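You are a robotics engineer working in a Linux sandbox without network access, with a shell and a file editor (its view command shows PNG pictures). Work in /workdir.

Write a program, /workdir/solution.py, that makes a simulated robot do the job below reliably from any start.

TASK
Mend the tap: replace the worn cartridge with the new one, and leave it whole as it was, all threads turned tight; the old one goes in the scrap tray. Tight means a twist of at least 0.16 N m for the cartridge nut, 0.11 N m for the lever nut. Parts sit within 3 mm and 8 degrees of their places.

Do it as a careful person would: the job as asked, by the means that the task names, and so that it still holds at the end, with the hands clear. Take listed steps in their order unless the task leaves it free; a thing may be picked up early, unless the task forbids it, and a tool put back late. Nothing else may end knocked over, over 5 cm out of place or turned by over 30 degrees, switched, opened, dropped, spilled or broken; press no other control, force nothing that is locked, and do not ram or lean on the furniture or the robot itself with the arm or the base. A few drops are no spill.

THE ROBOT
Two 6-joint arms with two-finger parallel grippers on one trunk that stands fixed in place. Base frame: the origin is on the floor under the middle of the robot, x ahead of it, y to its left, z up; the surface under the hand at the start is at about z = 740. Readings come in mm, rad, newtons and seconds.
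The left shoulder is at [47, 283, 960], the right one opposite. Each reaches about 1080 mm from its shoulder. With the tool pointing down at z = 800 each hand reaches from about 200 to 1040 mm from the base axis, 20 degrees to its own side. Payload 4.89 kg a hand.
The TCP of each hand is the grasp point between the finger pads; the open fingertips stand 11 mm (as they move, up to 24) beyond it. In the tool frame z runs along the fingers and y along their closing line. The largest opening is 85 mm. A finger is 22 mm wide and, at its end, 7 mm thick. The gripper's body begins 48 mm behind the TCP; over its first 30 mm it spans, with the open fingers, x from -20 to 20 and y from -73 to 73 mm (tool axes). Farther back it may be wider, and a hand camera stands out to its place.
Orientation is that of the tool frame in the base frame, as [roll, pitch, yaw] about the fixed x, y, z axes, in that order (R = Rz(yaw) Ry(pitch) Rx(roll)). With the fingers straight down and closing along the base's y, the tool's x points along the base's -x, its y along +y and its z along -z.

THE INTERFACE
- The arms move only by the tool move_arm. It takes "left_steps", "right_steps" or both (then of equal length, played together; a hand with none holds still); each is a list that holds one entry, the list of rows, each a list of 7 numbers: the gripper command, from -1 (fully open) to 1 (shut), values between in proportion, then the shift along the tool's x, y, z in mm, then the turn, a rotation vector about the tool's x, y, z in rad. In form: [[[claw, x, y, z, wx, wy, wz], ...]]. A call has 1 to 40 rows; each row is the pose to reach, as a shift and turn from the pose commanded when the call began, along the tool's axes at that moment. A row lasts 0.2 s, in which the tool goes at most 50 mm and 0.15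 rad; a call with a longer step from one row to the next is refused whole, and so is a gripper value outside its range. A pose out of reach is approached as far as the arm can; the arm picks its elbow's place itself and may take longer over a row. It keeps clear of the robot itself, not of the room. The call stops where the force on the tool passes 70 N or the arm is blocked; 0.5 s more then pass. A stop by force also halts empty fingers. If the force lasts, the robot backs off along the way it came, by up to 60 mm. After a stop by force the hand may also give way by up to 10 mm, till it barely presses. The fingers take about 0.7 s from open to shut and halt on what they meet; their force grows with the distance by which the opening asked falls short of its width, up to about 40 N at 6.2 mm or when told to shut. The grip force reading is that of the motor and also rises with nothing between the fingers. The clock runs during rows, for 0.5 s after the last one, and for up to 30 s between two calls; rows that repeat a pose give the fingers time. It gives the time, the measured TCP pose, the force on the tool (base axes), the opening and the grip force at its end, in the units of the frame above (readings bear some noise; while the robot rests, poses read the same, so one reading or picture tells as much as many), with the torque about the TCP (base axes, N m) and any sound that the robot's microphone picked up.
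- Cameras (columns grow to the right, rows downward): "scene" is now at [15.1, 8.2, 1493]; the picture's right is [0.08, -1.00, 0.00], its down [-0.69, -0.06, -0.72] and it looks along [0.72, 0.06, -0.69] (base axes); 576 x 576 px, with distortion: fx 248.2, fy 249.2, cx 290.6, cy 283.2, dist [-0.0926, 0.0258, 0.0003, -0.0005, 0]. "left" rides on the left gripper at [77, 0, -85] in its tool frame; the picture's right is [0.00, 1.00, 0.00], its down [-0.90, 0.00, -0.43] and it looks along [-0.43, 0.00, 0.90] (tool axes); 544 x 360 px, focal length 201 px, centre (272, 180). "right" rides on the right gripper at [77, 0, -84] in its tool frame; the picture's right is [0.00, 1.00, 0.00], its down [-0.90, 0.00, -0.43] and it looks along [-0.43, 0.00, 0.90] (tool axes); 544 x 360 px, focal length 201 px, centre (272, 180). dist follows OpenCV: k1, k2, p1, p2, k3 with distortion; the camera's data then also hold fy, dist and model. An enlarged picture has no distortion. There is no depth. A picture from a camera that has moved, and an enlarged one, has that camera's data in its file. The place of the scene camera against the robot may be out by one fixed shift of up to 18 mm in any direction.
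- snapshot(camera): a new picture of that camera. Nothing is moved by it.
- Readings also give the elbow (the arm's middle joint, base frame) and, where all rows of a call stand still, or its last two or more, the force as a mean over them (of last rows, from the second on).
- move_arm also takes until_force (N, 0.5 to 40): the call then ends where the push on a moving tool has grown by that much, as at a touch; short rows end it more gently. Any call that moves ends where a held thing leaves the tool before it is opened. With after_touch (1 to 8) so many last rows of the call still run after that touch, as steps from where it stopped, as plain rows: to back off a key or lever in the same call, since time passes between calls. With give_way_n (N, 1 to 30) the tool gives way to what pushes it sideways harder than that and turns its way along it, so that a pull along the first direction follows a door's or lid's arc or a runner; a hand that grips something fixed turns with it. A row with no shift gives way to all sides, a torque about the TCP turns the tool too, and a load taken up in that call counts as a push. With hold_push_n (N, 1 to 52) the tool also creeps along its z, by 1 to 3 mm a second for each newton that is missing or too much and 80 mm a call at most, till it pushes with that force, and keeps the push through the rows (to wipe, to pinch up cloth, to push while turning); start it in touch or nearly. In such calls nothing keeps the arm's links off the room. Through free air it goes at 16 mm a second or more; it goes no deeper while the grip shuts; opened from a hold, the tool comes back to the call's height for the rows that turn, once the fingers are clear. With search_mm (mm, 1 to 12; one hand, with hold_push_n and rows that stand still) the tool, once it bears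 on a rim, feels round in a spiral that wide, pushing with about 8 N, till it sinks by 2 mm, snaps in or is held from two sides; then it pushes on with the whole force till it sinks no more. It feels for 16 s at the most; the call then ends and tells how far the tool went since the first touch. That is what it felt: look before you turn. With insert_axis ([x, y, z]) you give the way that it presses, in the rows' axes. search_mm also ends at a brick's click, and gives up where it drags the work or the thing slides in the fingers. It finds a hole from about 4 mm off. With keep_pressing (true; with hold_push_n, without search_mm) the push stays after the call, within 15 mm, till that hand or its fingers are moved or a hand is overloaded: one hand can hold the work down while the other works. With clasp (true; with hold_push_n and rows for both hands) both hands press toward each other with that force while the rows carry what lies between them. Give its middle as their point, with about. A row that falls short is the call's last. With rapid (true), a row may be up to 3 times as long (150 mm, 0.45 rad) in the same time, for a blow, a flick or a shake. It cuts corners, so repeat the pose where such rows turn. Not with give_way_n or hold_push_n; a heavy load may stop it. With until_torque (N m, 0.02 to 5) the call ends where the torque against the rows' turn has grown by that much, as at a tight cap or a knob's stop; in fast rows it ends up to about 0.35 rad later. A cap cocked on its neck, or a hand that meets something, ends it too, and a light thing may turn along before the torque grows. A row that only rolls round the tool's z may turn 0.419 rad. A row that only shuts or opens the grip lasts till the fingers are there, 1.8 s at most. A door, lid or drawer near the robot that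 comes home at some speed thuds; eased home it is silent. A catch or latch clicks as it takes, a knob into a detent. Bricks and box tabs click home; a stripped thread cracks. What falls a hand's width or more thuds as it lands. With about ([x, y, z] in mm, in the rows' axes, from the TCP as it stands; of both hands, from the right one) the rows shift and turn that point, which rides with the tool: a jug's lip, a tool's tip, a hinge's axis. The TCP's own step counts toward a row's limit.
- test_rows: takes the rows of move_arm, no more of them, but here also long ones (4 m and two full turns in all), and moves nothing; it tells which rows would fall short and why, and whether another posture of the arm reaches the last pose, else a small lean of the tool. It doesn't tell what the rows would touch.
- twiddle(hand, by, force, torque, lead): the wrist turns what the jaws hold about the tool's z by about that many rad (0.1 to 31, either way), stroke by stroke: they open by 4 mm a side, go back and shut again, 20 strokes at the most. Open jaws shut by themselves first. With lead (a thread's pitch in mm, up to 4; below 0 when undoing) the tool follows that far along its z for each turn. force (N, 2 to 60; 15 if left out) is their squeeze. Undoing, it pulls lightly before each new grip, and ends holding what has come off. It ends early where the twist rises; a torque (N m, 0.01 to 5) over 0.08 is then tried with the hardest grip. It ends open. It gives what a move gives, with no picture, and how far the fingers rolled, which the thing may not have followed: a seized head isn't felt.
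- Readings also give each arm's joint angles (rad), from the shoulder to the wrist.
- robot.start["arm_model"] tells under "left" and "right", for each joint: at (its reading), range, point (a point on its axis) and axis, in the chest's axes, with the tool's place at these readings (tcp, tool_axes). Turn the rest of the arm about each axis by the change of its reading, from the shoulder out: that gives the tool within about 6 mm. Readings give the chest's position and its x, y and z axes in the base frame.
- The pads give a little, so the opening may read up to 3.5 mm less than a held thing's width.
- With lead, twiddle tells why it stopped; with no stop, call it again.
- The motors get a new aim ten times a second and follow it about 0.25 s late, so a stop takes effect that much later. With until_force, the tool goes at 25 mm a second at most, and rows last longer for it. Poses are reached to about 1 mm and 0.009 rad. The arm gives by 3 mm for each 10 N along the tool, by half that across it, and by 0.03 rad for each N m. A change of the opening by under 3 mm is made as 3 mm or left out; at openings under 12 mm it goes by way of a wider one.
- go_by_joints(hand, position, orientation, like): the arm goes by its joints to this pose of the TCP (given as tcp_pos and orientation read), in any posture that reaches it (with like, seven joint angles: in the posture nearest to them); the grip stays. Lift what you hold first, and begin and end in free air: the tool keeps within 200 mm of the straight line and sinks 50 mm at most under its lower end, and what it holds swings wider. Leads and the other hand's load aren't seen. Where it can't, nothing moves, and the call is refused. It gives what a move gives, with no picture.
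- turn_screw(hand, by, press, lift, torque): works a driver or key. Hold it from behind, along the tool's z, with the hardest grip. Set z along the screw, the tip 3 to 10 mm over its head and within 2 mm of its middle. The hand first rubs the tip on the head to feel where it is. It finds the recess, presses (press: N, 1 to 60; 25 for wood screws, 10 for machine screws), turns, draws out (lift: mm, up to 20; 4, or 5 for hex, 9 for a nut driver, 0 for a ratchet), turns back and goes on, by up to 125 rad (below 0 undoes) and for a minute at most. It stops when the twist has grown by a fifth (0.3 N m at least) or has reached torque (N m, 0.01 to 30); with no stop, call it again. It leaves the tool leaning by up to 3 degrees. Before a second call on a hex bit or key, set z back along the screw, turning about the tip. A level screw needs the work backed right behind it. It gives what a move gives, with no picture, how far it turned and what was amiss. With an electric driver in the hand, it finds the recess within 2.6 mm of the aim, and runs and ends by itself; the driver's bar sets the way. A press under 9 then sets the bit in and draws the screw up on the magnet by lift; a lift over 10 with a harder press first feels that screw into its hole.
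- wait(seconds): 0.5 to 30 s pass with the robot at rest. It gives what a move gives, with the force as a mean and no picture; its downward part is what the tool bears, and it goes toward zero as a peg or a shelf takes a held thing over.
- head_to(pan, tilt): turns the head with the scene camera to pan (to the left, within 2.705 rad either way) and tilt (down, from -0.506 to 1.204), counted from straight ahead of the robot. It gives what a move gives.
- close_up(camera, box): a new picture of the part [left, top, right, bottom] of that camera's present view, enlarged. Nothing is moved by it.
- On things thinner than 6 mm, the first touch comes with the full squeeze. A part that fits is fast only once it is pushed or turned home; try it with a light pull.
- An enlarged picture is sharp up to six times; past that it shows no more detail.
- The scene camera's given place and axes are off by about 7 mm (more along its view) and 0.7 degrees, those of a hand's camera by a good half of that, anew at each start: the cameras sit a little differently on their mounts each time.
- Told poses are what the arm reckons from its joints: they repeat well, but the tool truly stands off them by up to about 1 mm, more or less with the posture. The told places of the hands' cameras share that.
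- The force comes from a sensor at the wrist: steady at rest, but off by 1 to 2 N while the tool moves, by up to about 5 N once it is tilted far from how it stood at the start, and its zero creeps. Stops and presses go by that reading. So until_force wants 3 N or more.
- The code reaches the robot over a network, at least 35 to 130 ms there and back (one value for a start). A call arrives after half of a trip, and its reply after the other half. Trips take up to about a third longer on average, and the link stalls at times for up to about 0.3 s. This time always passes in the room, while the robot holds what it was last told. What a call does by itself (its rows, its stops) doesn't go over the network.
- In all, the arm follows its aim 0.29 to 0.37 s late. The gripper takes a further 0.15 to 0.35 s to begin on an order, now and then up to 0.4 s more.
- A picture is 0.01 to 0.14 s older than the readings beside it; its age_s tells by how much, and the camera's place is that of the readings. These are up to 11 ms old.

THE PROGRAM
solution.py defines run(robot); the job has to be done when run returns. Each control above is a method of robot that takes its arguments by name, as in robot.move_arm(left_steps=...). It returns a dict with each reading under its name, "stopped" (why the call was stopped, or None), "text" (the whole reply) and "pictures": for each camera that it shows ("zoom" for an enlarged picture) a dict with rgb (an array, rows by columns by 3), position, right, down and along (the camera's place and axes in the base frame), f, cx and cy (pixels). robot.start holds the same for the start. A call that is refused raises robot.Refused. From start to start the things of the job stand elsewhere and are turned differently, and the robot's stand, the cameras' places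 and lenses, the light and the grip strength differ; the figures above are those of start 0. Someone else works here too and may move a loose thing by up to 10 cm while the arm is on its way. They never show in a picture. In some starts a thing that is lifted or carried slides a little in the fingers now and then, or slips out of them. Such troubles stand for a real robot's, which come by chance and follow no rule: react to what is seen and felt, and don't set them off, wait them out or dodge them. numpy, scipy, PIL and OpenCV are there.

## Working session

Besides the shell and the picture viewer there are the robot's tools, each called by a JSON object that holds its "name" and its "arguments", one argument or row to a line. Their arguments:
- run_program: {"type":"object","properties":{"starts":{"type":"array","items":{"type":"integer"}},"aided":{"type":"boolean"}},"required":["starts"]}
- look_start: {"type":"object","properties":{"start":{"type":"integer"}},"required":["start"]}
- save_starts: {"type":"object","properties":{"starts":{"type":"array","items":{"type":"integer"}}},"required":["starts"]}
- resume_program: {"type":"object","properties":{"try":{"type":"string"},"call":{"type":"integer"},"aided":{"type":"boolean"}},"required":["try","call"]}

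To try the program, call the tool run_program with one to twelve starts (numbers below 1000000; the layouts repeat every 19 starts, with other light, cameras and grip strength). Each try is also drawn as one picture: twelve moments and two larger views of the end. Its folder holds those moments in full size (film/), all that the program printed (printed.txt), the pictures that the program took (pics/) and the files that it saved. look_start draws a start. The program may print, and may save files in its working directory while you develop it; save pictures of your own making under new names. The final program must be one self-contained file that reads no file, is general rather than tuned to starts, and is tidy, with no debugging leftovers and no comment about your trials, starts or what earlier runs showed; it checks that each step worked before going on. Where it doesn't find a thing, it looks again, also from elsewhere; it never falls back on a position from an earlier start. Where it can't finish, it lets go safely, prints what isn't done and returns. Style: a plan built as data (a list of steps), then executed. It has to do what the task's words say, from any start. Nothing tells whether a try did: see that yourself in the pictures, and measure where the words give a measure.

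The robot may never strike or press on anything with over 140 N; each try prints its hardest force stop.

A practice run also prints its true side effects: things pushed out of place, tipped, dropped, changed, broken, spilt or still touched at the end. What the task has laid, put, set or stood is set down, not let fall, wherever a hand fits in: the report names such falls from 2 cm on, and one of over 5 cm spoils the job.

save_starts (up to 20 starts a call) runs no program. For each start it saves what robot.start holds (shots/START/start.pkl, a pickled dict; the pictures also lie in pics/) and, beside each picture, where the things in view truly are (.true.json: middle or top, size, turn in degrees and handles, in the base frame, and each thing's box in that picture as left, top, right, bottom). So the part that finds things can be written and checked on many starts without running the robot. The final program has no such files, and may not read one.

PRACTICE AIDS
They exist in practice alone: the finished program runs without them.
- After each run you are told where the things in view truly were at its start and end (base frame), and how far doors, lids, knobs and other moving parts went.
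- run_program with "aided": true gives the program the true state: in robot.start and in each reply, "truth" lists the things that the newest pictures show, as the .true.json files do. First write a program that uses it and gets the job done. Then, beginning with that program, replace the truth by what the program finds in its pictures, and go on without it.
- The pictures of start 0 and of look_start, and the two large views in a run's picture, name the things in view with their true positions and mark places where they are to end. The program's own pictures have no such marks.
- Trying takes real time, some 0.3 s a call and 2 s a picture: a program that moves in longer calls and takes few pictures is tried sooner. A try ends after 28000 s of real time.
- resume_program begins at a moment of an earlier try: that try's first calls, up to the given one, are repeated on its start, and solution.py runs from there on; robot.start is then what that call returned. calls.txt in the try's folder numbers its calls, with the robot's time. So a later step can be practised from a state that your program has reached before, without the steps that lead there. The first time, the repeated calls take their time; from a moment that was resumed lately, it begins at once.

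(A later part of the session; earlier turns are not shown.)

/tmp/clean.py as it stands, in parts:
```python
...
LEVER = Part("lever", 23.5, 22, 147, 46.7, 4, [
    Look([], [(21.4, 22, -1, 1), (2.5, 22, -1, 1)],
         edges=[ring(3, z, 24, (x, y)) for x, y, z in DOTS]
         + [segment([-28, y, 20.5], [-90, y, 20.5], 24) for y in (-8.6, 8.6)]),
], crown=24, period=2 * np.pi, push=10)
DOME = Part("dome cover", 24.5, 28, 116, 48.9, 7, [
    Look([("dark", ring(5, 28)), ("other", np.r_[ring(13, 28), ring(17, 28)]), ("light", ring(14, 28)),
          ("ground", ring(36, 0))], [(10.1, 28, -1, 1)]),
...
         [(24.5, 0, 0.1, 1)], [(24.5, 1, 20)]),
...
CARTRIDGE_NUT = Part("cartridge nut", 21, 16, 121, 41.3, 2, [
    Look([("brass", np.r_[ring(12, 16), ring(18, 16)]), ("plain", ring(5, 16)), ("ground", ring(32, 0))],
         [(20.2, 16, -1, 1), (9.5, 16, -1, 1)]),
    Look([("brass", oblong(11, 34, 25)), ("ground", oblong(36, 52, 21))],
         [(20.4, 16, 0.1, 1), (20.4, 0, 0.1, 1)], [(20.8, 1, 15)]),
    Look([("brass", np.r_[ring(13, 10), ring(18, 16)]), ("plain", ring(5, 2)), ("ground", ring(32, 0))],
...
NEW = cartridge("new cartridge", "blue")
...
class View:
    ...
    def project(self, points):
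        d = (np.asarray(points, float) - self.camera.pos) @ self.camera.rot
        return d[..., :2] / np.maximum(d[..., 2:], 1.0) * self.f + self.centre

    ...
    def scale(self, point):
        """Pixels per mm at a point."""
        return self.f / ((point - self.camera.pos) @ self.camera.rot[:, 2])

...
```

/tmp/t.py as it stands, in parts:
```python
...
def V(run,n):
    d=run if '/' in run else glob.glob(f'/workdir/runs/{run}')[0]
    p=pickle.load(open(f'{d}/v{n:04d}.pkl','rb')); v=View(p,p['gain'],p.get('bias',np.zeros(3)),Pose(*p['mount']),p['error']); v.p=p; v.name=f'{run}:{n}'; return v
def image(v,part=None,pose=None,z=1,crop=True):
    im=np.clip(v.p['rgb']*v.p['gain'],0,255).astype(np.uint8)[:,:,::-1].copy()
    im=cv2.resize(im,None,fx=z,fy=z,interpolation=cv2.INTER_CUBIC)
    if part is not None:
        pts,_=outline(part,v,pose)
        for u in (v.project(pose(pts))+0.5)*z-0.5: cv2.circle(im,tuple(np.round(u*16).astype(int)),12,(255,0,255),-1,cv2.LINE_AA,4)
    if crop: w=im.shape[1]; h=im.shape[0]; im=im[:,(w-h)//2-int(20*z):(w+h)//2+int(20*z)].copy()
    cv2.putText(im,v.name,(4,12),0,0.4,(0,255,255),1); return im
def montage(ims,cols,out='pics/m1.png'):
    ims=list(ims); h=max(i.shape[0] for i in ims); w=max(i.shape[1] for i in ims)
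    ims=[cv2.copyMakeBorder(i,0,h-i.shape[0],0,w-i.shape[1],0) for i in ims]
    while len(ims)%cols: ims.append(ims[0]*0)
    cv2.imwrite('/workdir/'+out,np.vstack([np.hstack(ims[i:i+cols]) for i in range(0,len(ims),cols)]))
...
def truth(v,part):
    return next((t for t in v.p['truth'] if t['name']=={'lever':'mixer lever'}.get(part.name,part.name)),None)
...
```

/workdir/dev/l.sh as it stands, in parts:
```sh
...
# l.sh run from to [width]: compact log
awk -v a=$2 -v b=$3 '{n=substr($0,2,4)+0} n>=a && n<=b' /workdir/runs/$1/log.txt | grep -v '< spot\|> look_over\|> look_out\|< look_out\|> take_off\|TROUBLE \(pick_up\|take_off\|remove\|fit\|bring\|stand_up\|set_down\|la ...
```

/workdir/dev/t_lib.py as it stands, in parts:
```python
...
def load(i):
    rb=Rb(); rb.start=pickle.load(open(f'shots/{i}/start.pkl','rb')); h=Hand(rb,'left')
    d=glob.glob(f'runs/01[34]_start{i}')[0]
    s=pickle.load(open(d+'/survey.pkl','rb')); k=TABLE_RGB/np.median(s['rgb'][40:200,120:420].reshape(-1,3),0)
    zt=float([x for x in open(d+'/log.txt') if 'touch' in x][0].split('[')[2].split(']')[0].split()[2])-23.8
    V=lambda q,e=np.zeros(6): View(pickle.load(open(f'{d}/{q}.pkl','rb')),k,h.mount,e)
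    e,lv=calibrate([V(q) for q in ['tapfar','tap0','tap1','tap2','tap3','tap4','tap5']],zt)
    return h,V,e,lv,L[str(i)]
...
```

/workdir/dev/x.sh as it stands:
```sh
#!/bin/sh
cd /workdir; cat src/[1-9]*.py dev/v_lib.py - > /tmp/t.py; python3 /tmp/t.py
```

```bash
cd /workdir; cat > /tmp/c.py <<'E'
ims=[]
for run,part in (('026_start105',NEW),('026_start107',LEVER),('026_start108',CARTRIDGE_NUT),('026_start109',DOME)):
    ns=[int(f[-8:-4]) for f in sorted(glob.glob(f'runs/{run}/v*.pkl'))][-110:]; c=None; cand=[]
    for n in ns[::-1]:
        v=V(run,n); t=truth(v,part)
        if t and c is None: c=np.array(t['centre'],float); print(run,t['centre'],t['tilt'],t['foot_top_z'])
        if c is not None:
            u=v.project(c)
            if 60<u[0]<480 and 50<u[1]<310: cand.append((-v.scale(c),n))
    for s,n in sorted(cand)[:1]+[x for x in sorted(cand) if x[0]>-1.6][:1]: ims.append(cv2.resize(image(V(run,n),crop=False),(400,265),interpolation=cv2.INTER_AREA))
montage(ims,4)
E
dev/x.sh < /tmp/c.py; grep -n "INJECT\|TROUBLE \(travel\|grip\|close_in\|reach\)\|recognise.*0\.[4-9]" runs/026_start104/log.txt | sed -E 's/ +/ /g; s/TRUE@[0-9]+//' | tail -16 | cut -c1-220; python3 - <<'E'
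import pickle,glob
last=None
for f in sorted(glob.glob('/workdir/runs/026_start106/v*.pkl')):
    for t in pickle.load(open(f,'rb'))['truth'] or []:
        if t['name']=='scrap tray' and t['centre']!=last: last=t['centre']; print(f[-9:],last,end='; ')
E
```

```text
026_start105 [783.0, -54.0, 752.0] 90 [738.0, 767.0]
026_start107 [683.0, 78.0, 775.0] 90 [741.0, 808.0]
026_start108 [678.0, 168.0, 761.0] 130 [733.0, 788.0]
026_start109 [678.0, 280.0, 762.0] 157 [737.0, 786.0]
267:[ 197 302.5] < recognise dome cover V197 P([494.27 760.36 740.3 ] y-0.0 t0.0) = [P([491.66 746.16 764.8 ] y89.3 t90.0),0.43]  c[1206.0, -526.0, 765.0] z[734.0, 796.0] y6.0 tilt90
273:[ 200 308.3] ! TROUBLE close_in the dome cover is no longer where it was seen
287:[ 205 314.8] < recognise dome cover V205 P([455.93 769.89 740.3 ] y-0.0 t0.0) = [P([460.69 751.57 764.8 ] y91.0 t90.0),0.48]  c[1206.0, -526.0, 765.0] z[734.0, 796.0] y6.0 tilt90
288:[ 206 314.8] < recognise dome cover V206 P([419.21 764.34 740.3 ] y-0.0 t0.0) = [P([411.25 751.98 764.8 ] y90.5 t90.0),0.51]  c[1206.0, -526.0, 765.0] z[734.0, 796.0] y6.0 tilt90
289:[ 207 314.8] < recognise dome cover V207 P([559.66 760.16 740.3 ] y-0.0 t0.0) = [P([557.15 751.22 764.8 ] y89.7 t90.0),0.49]  c[1206.0, -526.0, 765.0] z[734.0, 796.0] y6.0 tilt90
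290:[ 208 314.8] < recognise dome cover V208 P([630.59 615.16 740.3 ] y-0.0 t0.0) = [P([621.07 613.48 764.8 ] y53.8 t90.0),0.35]  c[1206.0, -526.0, 765.0] z[734.0, 796.0] y6.0 tilt90
302:[ 236 342.9] < recognise dome cover V236 P([520.82 767.55 740.3 ] y-0.0 t0.0) = [P([513.09 747.47 764.8 ] y90.1 t90.0),0.59]  c[1206.0, -526.0, 765.0] z[734.0, 796.0] y6.0 tilt90
308:[ 239 348.7] ! TROUBLE close_in the dome cover is no longer where it was seen
322:[ 244 355.1] < recognise dome cover V244 P([569.16 763.66 740.3 ] y-0.0 t0.0) = [P([552.64 751.38 764.8 ] y91.7 t90.0),0.47]  c[1206.0, -526.0, 765.0] z[734.0, 796.0] y6.0 tilt90
323:[ 245 355.1] < recognise dome cover V245 P([651.32 759.47 740.3 ] y-0.0 t0.0) = [P([628.14 751.52 764.8 ] y90.6 t90.0),0.47]  c[1206.0, -526.0, 765.0] z[734.0, 796.0] y6.0 tilt90
324:[ 246 355.1] < recognise dome cover V246 P([570.07 763.47 740.3 ] y-0.0 t0.0) = [P([550.93 751.29 764.8 ] y91.2 t90.0),0.41]  c[1206.0, -526.0, 765.0] z[734.0, 796.0] y6.0 tilt90
337:[ 275 383.6] < recognise dome cover V275 P([477.73 761.73 740.3 ] y-0.0 t0.0) = [P([466.05 748.14 764.8 ] y89.9 t90.0),0.58]  c[1206.0, -526.0, 765.0] z[734.0, 796.0] y6.0 tilt90
342:[ 278 389.4] < recognise dome cover V278 P([466.08 762.14 740.3 ] y89.9 t0.0) = [P([452.83 747.32 764.8 ] y10.8 t90.0),0.38]  c[1206.0, -526.0, 765.0] z[734.0, 796.0] y6.0 tilt90
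352:[ 284 404.9] ! TROUBLE grip the grip on the dome cover failed
366:[ 289 409.8] < recognise dome cover V289 P([432.31 763.11 740.3 ] y-0.0 t0.0) = [P([439.72 750.19 764.8 ] y89.7 t90.0),0.65]  c[1206.0, -526.0, 765.0] z[734.0, 796.0] y6.0 tilt90
372:[ 292 415.6] ! TROUBLE close_in the dome cover is no longer where it was seen
v0007.pkl [810.0, -130.0, 754.0]; v0673.pkl [824.0, -202.0, 754.0]; 
```

View /workdir/pics/m1.png

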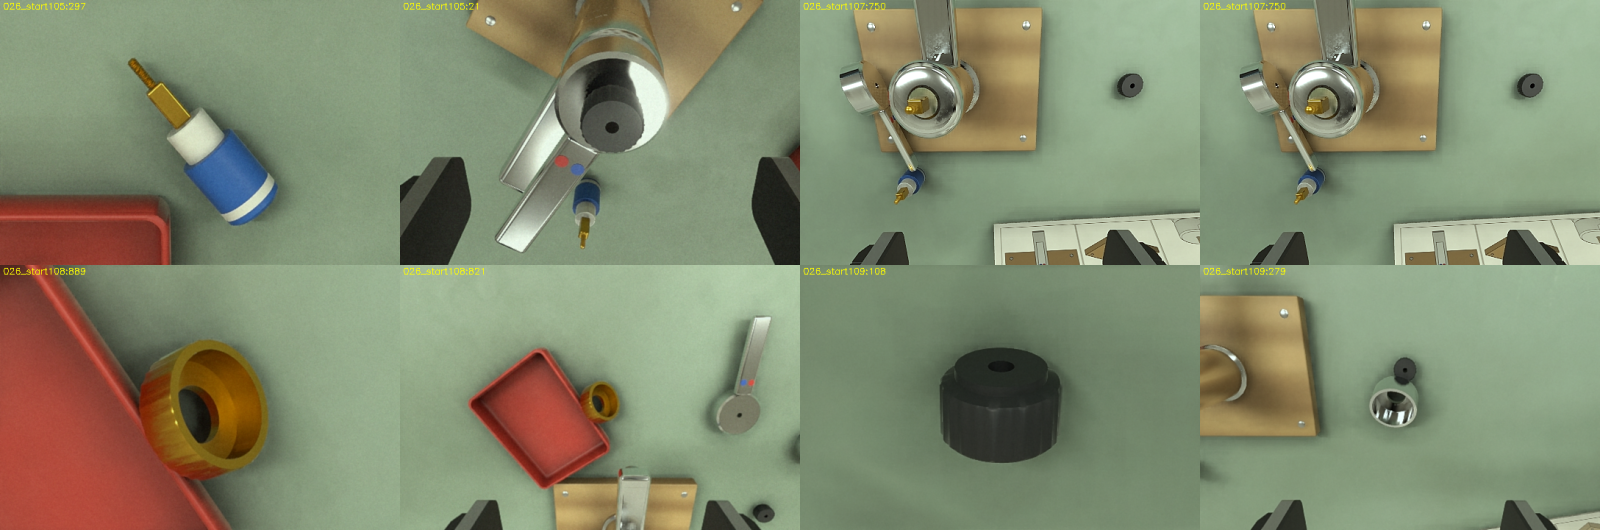

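```bash
cd /workdir; wc -l src/*; cat src/1_head.py src/2_parts.py
```

```text
   90 src/1_head.py
  115 src/2_parts.py
  321 src/3_vision.py
  179 src/4_hand.py
  101 src/5_bench.py
  633 src/6_job.py
 1439 total
"""Change the cartridge of a mixer tap.

One hand does the work.  It finds the tap, calibrates its own camera on it, strips
it, swaps the cartridge and builds it up again.  Lengths are in mm, angles in rad.
"""
from dataclasses import dataclass

import cv2
import numpy as np
from scipy.optimize import least_squares
from scipy.spatial.transform import Rotation

UP = np.array([0.0, 0.0, 1.0])
QUARTER = np.pi / 2
ROUND = np.radians(np.arange(0, 360, 15))
FINGERS_DOWN = np.diag([-1.0, 1.0, -1.0])


class Trouble(Exception):
    """A step did not work out; it may be tried again."""


# ---------------------------------------------------------------- geometry

def turn(vector):
    return Rotation.from_rotvec(vector).as_matrix()


def turn_vector(matrix):
    return Rotation.from_matrix(matrix).as_rotvec()


def wrap(angle, period=2 * np.pi):
    return (angle + period / 2) % period - period / 2


def heading(angle):
    return np.array([np.cos(angle), np.sin(angle), 0.0])


def ring(radius, z, count=16, centre=(0, 0)):
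    a = np.arange(count) * 2 * np.pi / count
    return np.c_[centre[0] + radius * np.cos(a), centre[1] + radius * np.sin(a), np.full(count, z)]


def segment(start, end, count=8):
    return np.linspace(start, end, count).astype(float)


@dataclass
class Pose:
    pos: np.ndarray
    rot: np.ndarray

    def __call__(self, points):
        return np.asarray(points) @ self.rot.T + self.pos

    def __matmul__(self, other):
        return Pose(self(other.pos), self.rot @ other.rot)

    def inverse(self):
        return Pose(-self.pos @ self.rot, self.rot.T)

    @property
    def yaw(self):
        return np.arctan2(-self.rot[0, 1], self.rot[1, 1])

    @property
    def quarters(self):
        """By how many quarter turns its z axis is tipped from the vertical."""
        return round(np.arccos(np.clip(self.rot[2, 2], -1, 1)) / QUARTER)

    def raised(self, rise):
        return Pose(self.pos + rise * UP, self.rot)


def upright(pos, yaw=0.0):
    return Pose(np.array(pos, float), turn(yaw * UP))


def within(points, pose, size):
    """Whether points lie over an oblong."""
    return (np.abs(pose.inverse()(points)[..., :2]) < np.array(size) / 2).all(-1)


def stance(pos, yaw=0.0, pitch=0.0):
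    """A pose of the tool, fingers down.  At yaw 0 its camera is on the robot's side; pitch lowers that side."""
    return Pose(np.array(pos, float), turn(yaw * UP) @ turn([0, -pitch, 0]) @ FINGERS_DOWN)


# ---------------------------------------------------------------- the parts

@dataclass
class Look:
    """How a part looks from above in one way of resting."""
    patches: list           # (colour, points), from the ground under its middle; if it lies, x runs towards its top
    rims: list              # (radius, z, least, most cosine towards the eye): round edges
    walls: list = ()        # (radius, from z, to z): cylinders seen in outline
    edges: list = ()        # polylines that turn with the part


@dataclass(eq=False)
class Part:
    """A part in its own frame: origin in the middle of its foot, z along its axis."""
    name: str
    radius: float
    height: float
    seat: float             # height of its foot over the table when it is fitted
    width: float            # across the place where it is gripped
    tips: float             # height of the fingertips over its foot when it is gripped
    looks: list             # upright, on its side, upside down
    crown: float = 0.0      # the opening at which the fingertips stand on its top
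    period: float = 0.0     # turn after which it looks the same; 0 if it is round
    entry: float = 0.0      # how far above its seat a light push leaves it
    push: float = 0.0       # force with which it is pressed home
    lead: float = 0.0       # pitch of its thread
    twist: float = 0.0      # torque to which it is tightened

    @property
    def middle(self):
        return np.array([-30 if self is LEVER else 0, 0, self.height / 2])

    @property
    def span(self):
        """Half the size of a picture that shows it whole."""
        return 80 if self is LEVER else max(self.radius, self.height / 2) + 14

    @property
    def columns(self):
        """Cylinders along its z that enclose it: (points on their axes, radius)."""
        return [(segment([0, 0, 0], self.height * UP, 5), self.radius)] + ([(HANDLE, 11)] if self is LEVER else [])

    def across(self, pose):
        """Its width where it is gripped at a pose."""
        return 2 * self.radius if pose.quarters else self.width

    def tallness(self, pose):
        return 2 * self.radius if pose.quarters == 1 else self.height

    def resting(self, place, yaw=0.0, quarters=0):
        """Its pose with its middle over a place, tipped by some quarter turns."""
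        rot = turn([0, quarters * QUARTER, 0])
        height = self.radius if quarters % 2 else self.height / 2
        return upright(place, yaw) @ Pose(height * UP - rot @ UP * self.height / 2, rot)


DOTS = np.array([[-34.0, 4.0, 21.2], [-34.0, -4.0, 21.2]])     # the lever's red and blue dot
HANDLE = segment([-30, 0, 21], [-88, 0, 21], 5)
STEM = [[4, 4], [-4, 4], [-4, -4], [4, -4]]


def oblong(length, width, z):
    """Points round a level oblong."""
    corners = np.c_[np.sign(STEM) * [length / 2, width / 2], np.full(4, z)]
    return np.concatenate([segment(a, b, 5)[1:] for a, b in zip(corners, np.roll(corners, 1, 0))])


def cartridge(name, body):
    return Part(name, 12.5, 76, 102, 8, 47, [
        Look([(body, ring(11, 30)), ("brass", segment([0, 0, 50], [0, 0, 70])), ("other", ring(7, 44)),
              ("ground", ring(30, 0))],
             [(12.4, 29.7, -0.2, 1), (9, 44.2, -0.4, 1), (9, 30, 0.3, 1), (12.5, 6.5, 0.4, 1)], [(12.5, 5, 29)]),
        Look([(body, ring(6, 16, 8, (-18, 0))), ("brass", segment([11, 0, 13], [33, 0, 13])),
              ("other", segment([-34, 0, 13], [2, 0, 13])), ("ground", oblong(86, 34, 13))],
             [(12.4, 29.7, 0.2, 1), (9, 44.2, 0.2, 1)], [(12.5, 3, 29), (9, 33, 43), (2.4, 65, 75)]),
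    ], period=QUARTER, entry=26, push=40)


LEVER_NUT = Part("lever nut", 12, 15, 169, 23.7, 2, [
    Look([("black", np.r_[ring(4, 15, 8), ring(9, 15)]), ("ground", np.r_[ring(22, 0), ring(27, 0)])],
         [(11.3, 15, -1, -0.1), (2.4, 15, -1, 1), (11.5, 3, 0.4, 1)], [(11.7, 4, 14)]),
    Look([("black", oblong(10, 19, 12)), ("ground", oblong(24, 32, 12))],
         [(11.4, 15, 0.1, 1), (11.4, 3, 0.1, 1), (9, 0, 0.1, 1)], [(11.7, 4, 14)]),
    Look([("black", np.r_[ring(4, 15, 8), ring(9, 15)]), ("ground", ring(22, 0))],
         [(11.3, 3, -1, -0.1), (2.4, 0, -1, 1), (11.5, 15, 0.4, 1)], [(11.7, 4, 14)]),
], entry=3.5, lead=0.8, twist=0.26)
LEVER = Part("lever", 23.5, 22, 147, 46.7, 4, [
    Look([], [(21.4, 22, -1, 1), (2.5, 22, -1, 1)],
         edges=[ring(3, z, 24, (x, y)) for x, y, z in DOTS]
         + [segment([-28, y, 20.5], [-90, y, 20.5], 24) for y in (-8.6, 8.6)]),
], crown=24, period=2 * np.pi, push=10)
DOME = Part("dome cover", 24.5, 28, 116, 48.9, 7, [
    Look([("dark", ring(5, 28)), ("other", np.r_[ring(13, 28), ring(17, 28)]), ("light", ring(14, 28)),
          ("ground", ring(36, 0))], [(10.1, 28, -1, 1)]),
    Look([("steel", oblong(16, 26, 40)), ("ground", oblong(46, 60, 25))],
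         [(24.5, 0, 0.1, 1)], [(24.5, 1, 20)]),
    Look([("steel", ring(19, 26)), ("ground", ring(32, 20))],
         [(24.5, 0, -1, 1), (22, 0, -1, 1), (10.1, 28, -1, -0.2)]),
], crown=24, entry=3, push=47)
CARTRIDGE_NUT = Part("cartridge nut", 21, 16, 121, 41.3, 2, [
    Look([("brass", np.r_[ring(12, 16), ring(18, 16)]), ("plain", ring(5, 16)), ("ground", ring(32, 0))],
         [(20.2, 16, -1, 1), (9.5, 16, -1, 1)]),
    Look([("brass", oblong(11, 34, 25)), ("ground", oblong(36, 52, 21))],
         [(20.4, 16, 0.1, 1), (20.4, 0, 0.1, 1)], [(20.8, 1, 15)]),
    Look([("brass", np.r_[ring(13, 10), ring(18, 16)]), ("plain", ring(5, 2)), ("ground", ring(32, 0))],
         [(20.2, 0, -1, 1), (17.5, 0, -1, 1), (9.5, 16, -1, -0.2)]),
], crown=24, entry=5, lead=1.5, twist=0.38)
WORN = cartridge("worn cartridge", "grey")
NEW = cartridge("new cartridge", "blue")

BOARD_SIZE, BOARD_HEIGHT = (140, 180), 16
TRAY_SIZE, TRAY_FLOOR, TRAY_HEIGHT = (94, 124), 4, 28
BODY_HEIGHT, SPOUT_HEIGHT, SPOUT_LENGTH = 131, 95, 135
```

```bash
cd /workdir; cat src/3_vision.py
```

```text
# ---------------------------------------------------------------- vision

TABLE_RGB = np.array([140.0, 160.0, 130.0])     # pictures are balanced so that the table has this colour


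def ramp(value, low, high):
    return np.clip((value - low) / (high - low), 0, 1)


class View:
    """A colour-balanced picture from the hand's camera."""

    def __init__(self, picture, gain, bias, mount, error):
        axes = np.array([picture["right"], picture["down"], picture["along"]], float).T
        self.told = Pose(picture["position"] - bias, Rotation.from_matrix(axes).as_matrix())
        self.tool = self.told @ mount.inverse()
        self.f = picture["f"]
        self.centre = np.array([picture["cx"], picture["cy"]]) - 0.5
        self.rgb = cv2.GaussianBlur((picture["rgb"] * gain).astype(np.float32), (0, 0), 0.7)
        self.maps = None
        self.correct(error)

    def correct(self, error):
        """Apply the camera's mounting error: a shift and a turn in its own axes."""
        self.camera = self.told @ Pose(error[:3], turn(error[3:]))

    def project(self, points):
        d = (np.asarray(points, float) - self.camera.pos) @ self.camera.rot
        return d[..., :2] / np.maximum(d[..., 2:], 1.0) * self.f + self.centre

    def ground(self, pixel, z):
        ray = self.camera.rot @ np.r_[(pixel - self.centre) / self.f, 1]
        return self.camera.pos + ray * (z - self.camera.pos[2]) / ray[2]

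    def scale(self, point):
        """Pixels per mm at a point."""
        return self.f / ((point - self.camera.pos) @ self.camera.rot[:, 2])

    def colour(self, name):
        """How well each pixel fits a named colour, from 0 to 1."""
        if self.maps is None:
            r, g, b = self.rgb.transpose(2, 0, 1)
            total = r + g + b + 10
            level, green, warm, rosy = total / TABLE_RGB.sum(), (g - (r + b) / 2) / total, (r - b) / total, (r - g) / total
            table = ramp(green, 0.025, 0.042) * ramp(abs(warm - 0.023), 0.075, 0.05) * ramp(level, 0.25, 0.35)
            red, blue = ramp(rosy, 0.15, 0.25), ramp(-warm, 0.12, 0.24)
            brass = ramp(warm, 0.23, 0.3) * (1 - red)
            wood = ramp(warm, 0.1, 0.14) * ramp(warm, 0.3, 0.25) * ramp(rosy, 0.13, 0.1) * ramp(rosy, 0, 0.02)
            ground = np.maximum(table, np.maximum(wood, red))
            dark = ramp(level, 0.65, 0.5) * (1 - np.maximum(red, blue)) * (1 - brass)
            self.maps = dict(
                table=table, other=1 - table, red=red, blue=blue, brass=brass, wood=wood, plain=1 - brass,
                grey=(1 - table) * (1 - np.maximum(red, blue)), steel=(1 - ground) * (1 - np.maximum(brass, blue)),
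                ground=ground, light=ramp(level, 0.4, 0.6), dark=dark, black=dark * (1 - ground))
        return self.maps[name]

    def sample(self, image, pixels):
        """Values at an array of pixels with two leading axes; 0 outside the picture."""
        return cv2.remap(image, np.ascontiguousarray(pixels, np.float32), None, cv2.INTER_LINEAR)

    def plan(self, name, grid, offset=(0, 0, 0)):
        """A colour as seen at the points of a level grid."""
        return self.sample(self.colour(name), self.project(grid + offset))


def level_grid(centre, half, step):
    ticks = step * np.arange(-(half // step), half // step + 1)
    x, y = np.meshgrid(ticks, ticks)
    return np.dstack([x, y, np.zeros_like(x)]) + centre


def disc(radius):
    return cv2.getStructuringElement(cv2.MORPH_ELLIPSE, (2 * int(radius) + 1,) * 2)


def peaks(score, grid, least, apart):
    """Indices of the three highest separate peaks of a score on a grid."""
    score, found = score.copy(), []
    while score.max() > least and len(found) < 3:
        found.append(np.unravel_index(score.argmax(), score.shape))
        score[np.linalg.norm(grid - grid[found[-1]], axis=2) < apart] = 0
    return found


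def find_oblongs(view, colour, grid, size):
    """Poses of the oblongs of a colour and size on a level grid, the best match first."""
    seen = view.plan(colour, grid)
    patch = level_grid(np.zeros(3), size[1], grid[0, 1, 0] - grid[0, 0, 0])
    yaws, scores = np.radians(np.arange(-90, 90, 6)), []
    for yaw in yaws:
        beyond = (np.abs(patch @ turn(yaw * UP))[..., :2] - np.array(size) / 2).max(2)
        inside, around = beyond < 0, (beyond >= 0) & (beyond < 20)
        scores.append(cv2.filter2D(seen, -1, inside / inside.sum() - around / around.sum()))
    scores = np.array(scores)
    return [upright(grid[v, u], yaws[scores[:, v, u].argmax()]) for v, u in peaks(scores.max(0), grid, 0.4, size[1])]


def round_spots(mask, area):
    """Middles of the compact blobs of about an area."""
    _, _, stats, middles = cv2.connectedComponentsWithStats(mask.astype(np.uint8))
    return [middle for (_, _, w, h, n), middle in zip(stats[1:], middles[1:])
            if 0.3 * area < n < 2.2 * area and n > 0.55 * w * h]


def find_dots(view, foot):
    """The pixels of the lever's two dots and the lever's pose, if its foot is at a height."""
    z = foot + DOTS[0, 2]
    area = np.pi * (3 * view.f / (view.camera.pos[2] - z)) ** 2
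    r, g, b = view.rgb.transpose(2, 0, 1)
    best, least = None, 2.0
    for red in round_spots(r - np.maximum(g, b) > 58, area):
        for blue in round_spots(b - np.maximum(g, r) > 32, area):
            left, right = view.ground(red, z), view.ground(blue, z)
            miss = abs(np.linalg.norm(left - right) - np.linalg.norm(DOTS[0] - DOTS[1]))
            if miss < least:
                yaw = np.arctan2(right[0] - left[0], left[1] - right[1])
                pos = (left + right) / 2 - turn(yaw * UP) @ DOTS.mean(0)
                best, least = (red, blue, upright(pos, yaw)), miss
    return best


def find_hole(view, near):
    """The pixel of the dark hole in the lever nut's top, which lies close to a point."""
    scale = view.scale(near)
    half = int(6 * scale)
    u, v = view.project(near).astype(int) - half
    grey = view.rgb[max(v, 0):v + 2 * half, max(u, 0):u + 2 * half].mean(2)
    if grey.shape != (2 * half, 2 * half):
        return None
    spots = round_spots(grey < (np.median(grey) + np.percentile(grey, 3)) / 2, np.pi * (2.4 * scale) ** 2)
    return min(spots, key=lambda spot: np.linalg.norm(spot - half)) + [u, v] if spots else None


def calibrate(views, top):
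    """The camera's mounting error and the lever's pose, from views all round the whole tap.

    top is the height of the lever nut's top, as felt with the fingers."""
    foot = top - LEVER_NUT.height - LEVER.height
    marks = np.r_[DOTS, [[0, 0, top - foot]]]
    sightings, guesses = [], []
    for view in views:
        dots = find_dots(view, foot)
        hole = find_hole(view, dots[2](marks[2])) if dots else None
        if hole is not None:
            sightings.append((view, np.array([dots[0], dots[1], hole])))
            guesses.append(dots[2])
    if len(sightings) < len(views) - 2:
        raise Trouble("the marks on the lever were not seen from enough sides")

    def misses(x):
        lever = upright([x[6], x[7], foot], x[8])
        rows = [x[3:6] * 5]
        for view, pixels in sightings:
            view.correct(x[:6])
            rows.append((view.project(lever(marks)) - pixels).ravel() / view.scale(lever.pos))
        return np.concatenate(rows)

    start = np.r_[np.zeros(6), guesses[0].pos[:2], guesses[0].yaw]
    fit = least_squares(misses, start, loss="soft_l1", f_scale=0.2, x_scale=[1, 1, 1, .01, .01, .01, 1, 1, .03])
    if np.median(np.abs(fit.fun)) > 0.25:
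        raise Trouble("the views of the tap do not agree")
    return fit.x[:6], upright([fit.x[6], fit.x[7], foot], fit.x[8])


def spot(part, view, centre, half, quarters=0):
    """Scores and rough poses of a part that rests within a square, tipped by some quarter turns; the best first."""
    if part is LEVER:
        dots = find_dots(view, centre[2])
        return [(1.0, dots[2])] if dots else []
    yaws, cells = (ROUND, 40) if quarters == 1 else ([0.0], 110)
    grid, patches = level_grid(centre, half, max(1.0, half / cells)), part.looks[quarters].patches
    scores = np.ones((len(yaws), *grid.shape[:2]))
    for score, yaw in zip(scores, yaws):
        for colour, points in patches:
            score *= np.mean([view.plan(colour, grid, point) for point in points @ turn(-yaw * UP)], axis=0)
    best = scores.max(0) ** (1 / len(patches))
    return [(best[v, u], part.resting(grid[v, u], yaws[scores[:, v, u].argmax()], quarters))
            for v, u in peaks(best, grid, 0.5, 30)]


def outline(part, view, pose):
    """Points on the edges that a part shows in a view (in its own frame), and their directions."""
    look, eye = part.looks[pose.quarters], pose.inverse()(view.camera.pos)
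    toward, distance = np.arctan2(eye[1], eye[0]), np.hypot(eye[0], eye[1])
    points, tangents = [], []

    def add(line):
        points.append(line)
        tangents.append(np.gradient(line, axis=0))

    for radius, z, least, most in look.rims:
        circle = ring(radius, z, int(24 + 3 * radius))
        facing = circle @ heading(toward) / radius
        seen = circle[(facing >= least - 1e-6) & (facing <= most + 1e-6)]
        points.append(seen)
        tangents.append(np.cross(UP, seen))
    for radius, low, high in look.walls:
        if distance > 1.5 * radius:
            for side in (-1, 1):
                rim = radius * heading(toward + side * np.arccos(radius / distance))
                add(segment(rim + low * UP, rim + high * UP, 12))
    for line in look.edges:
        add(line)
    if part.period == QUARTER and not pose.quarters:
        corners = np.c_[STEM, np.zeros(4)]
        front = [(a + b) @ (eye - a) > 0 for a, b in zip(corners, np.roll(corners, -1, 0))]
        for k in range(4):
            a, b = corners[k], corners[(k + 1) % 4]
            add(segment(0.85 * a + 0.15 * b, 0.15 * a + 0.85 * b, 12) + (44.5 if front[k] else 62) * UP)
            if front[k] != front[k - 1]:
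                add(segment(0.96 * a + 46 * UP, 0.96 * a + 61 * UP, 10))
    points, tangents = np.concatenate(points), np.concatenate(tangents)
    return points, tangents / np.linalg.norm(tangents, axis=1, keepdims=True)


def drawn_outline(part, view, pose):
    """A part's outline: its points, their pixels, and the directions across it in the picture."""
    points, tangents = outline(part, view, pose)
    pixels = view.project(pose(points))
    along = view.project(pose(points + 0.1 * tangents)) - pixels
    return points, pixels, along[:, ::-1] * [1, -1] / np.linalg.norm(along, axis=1, keepdims=True)


def edge_profiles(part, view, pose, reach):
    """Edge strength across a part's outline, up to a number of mm to either side."""
    points, pixels, normals = drawn_outline(part, view, pose)
    scale = view.scale(pose.pos)
    gap = max(2, int(round(0.5 * scale)))
    count = int(np.ceil(2 * reach * scale))
    ticks = 0.5 * np.arange(-count - gap, count + gap + 1)
    probes = pixels[:, None] + ticks[:, None] * normals[:, None]
    values = np.sqrt(view.sample(view.rgb, probes) + 10)
    strength = np.linalg.norm(values[:, 2 * gap:] - values[:, :-2 * gap], axis=2)
    inside = ((probes > 0) & (probes < np.array(view.rgb.shape[1::-1]) - 1)).all(axis=(1, 2))
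    return points, pixels, normals, ticks[gap:-gap] / scale, strength * inside[:, None]


def edge_score(part, view, pose):
    """How much of a part's outline lies on edges, from 0 to 1."""
    return np.tanh(edge_profiles(part, view, pose, 0.15)[4].mean(1) / 1.5).mean()


def fit_outline(part, view, pose_at, slack, reaches=(2.5, 1.6, 1.0, 0.6, 0.4)):
    """Move a part's outline on to the edges in a view.

    pose_at turns a vector of offsets into a pose; slack tells how large each is likely to be.
    Returns the offsets and the share of the outline that found an edge."""
    x = np.zeros(len(slack))
    for reach in reaches:
        points, pixels, normals, ticks, strength = edge_profiles(part, view, pose_at(x), reach)
        crests = np.zeros_like(strength)
        crests[:, 1:-1] = strength[:, 1:-1] * (strength[:, 1:-1] >= np.maximum(strength[:, :-2], strength[:, 2:]))
        best = (np.sqrt(crests) * np.exp(-(ticks / reach) ** 2)).argmax(1)
        weights = ramp(crests[np.arange(len(best)), best], 0.3, 1.0)

        def misses(offsets):
            pose = pose_at(offsets)
            across = ((view.project(pose(points)) - pixels) * normals).sum(1) / view.scale(pose.pos)
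            return np.r_[weights * (across - ticks[best]), 0.1 * offsets / slack]

        fit = least_squares(misses, x, loss="cauchy", f_scale=reach / 3, x_scale=slack)
        x = fit.x
    return x, np.mean((weights > 0.5) & (np.abs(fit.fun[:len(weights)]) < 0.3))


def fit_resting(part, view, guess):
    """The exact pose of a part that rests near a guess, and how well its outline fits."""
    def pose_at(x):
        swivel, pivot = turn(x[2] * UP * bool(part.period or guess.quarters == 1)), guess(part.height / 2 * UP)
        return Pose(pivot - swivel @ pivot + [x[0], x[1], 0], swivel) @ guess

    slack = np.array([3, 3, 0.2 if guess.quarters else 0.05])
    x, share = fit_outline(part, view, pose_at, slack)
    if part.period == QUARTER and not guess.quarters:
        guess = max((upright(pose_at(x).pos, yaw) for yaw in np.radians(np.arange(-45, 45, 1.5))),
                    key=lambda pose: edge_score(part, view, pose))
        x, share = fit_outline(part, view, pose_at, slack, (0.8, 0.5, 0.4))
    return pose_at(x), share


def sweep(part, view, guess):
    """Of the poses round a rough guess at a fallen part, the one whose outline meets most edges."""
    middle = guess(part.height / 2 * UP)
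    shifts = level_grid(np.zeros(3), 7, 0.7).reshape(-1, 3)
    offsets = view.project(middle + shifts) - view.project(middle)
    tones, found = np.sqrt(view.rgb + 10), []
    for yaw in np.radians(np.arange(0, 360, 4)) if guess.quarters == 1 else [0.0]:
        pose = Pose(middle - turn(yaw * UP) @ middle, turn(yaw * UP)) @ guess
        _, pixels, normals = drawn_outline(part, view, pose)
        sides = [view.sample(tones, pixels + side * view.scale(middle) * normals + offsets[:, None]) for side in (-0.6, 0.6)]
        scores = np.tanh(np.linalg.norm(sides[0] - sides[1], axis=2)).mean(1)
        found.append((scores.max(), Pose(pose.pos + shifts[scores.argmax()], pose.rot)))
    return max(found, key=lambda item: item[0])[1]


def recognise(part, view, standing):
    """The pose of a part that stands about as guessed, or has fallen over there, and how well its outline fits."""
    guesses = [standing] + [sweep(part, view, guess) for quarters in range(1, len(part.looks))
                            for _, guess in spot(part, view, standing.pos, 18, quarters)[:1]]
    return max((fit_resting(part, view, guess) for guess in guesses), key=lambda fit: fit[1])


def fit_held(part, view, held):
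    """Where a part sits between the pads now (in the tool's frame), and how well its outline fits."""
    pivot = held((part.tips + 8) * UP)

    def slid(x):
        tilt = turn([0, x[2], 0])
        return Pose(pivot - tilt @ pivot + [x[0], x[3], x[1]], tilt) @ held

    x, share = fit_outline(part, view, lambda x: view.tool @ slid(x), np.array([0.7, 0.7, 0.015, 0.3]))
    return slid(x), share


def apparent_shift(part, view, first, second):
    """How far apart a part's outlines lie in a view at two poses, in mm."""
    points = outline(part, view, first)[0]
    gaps = np.linalg.norm(view.project(first(points)) - view.project(second(points)), axis=1)
    return np.percentile(gaps, 90) / view.scale(first(part.middle))
```

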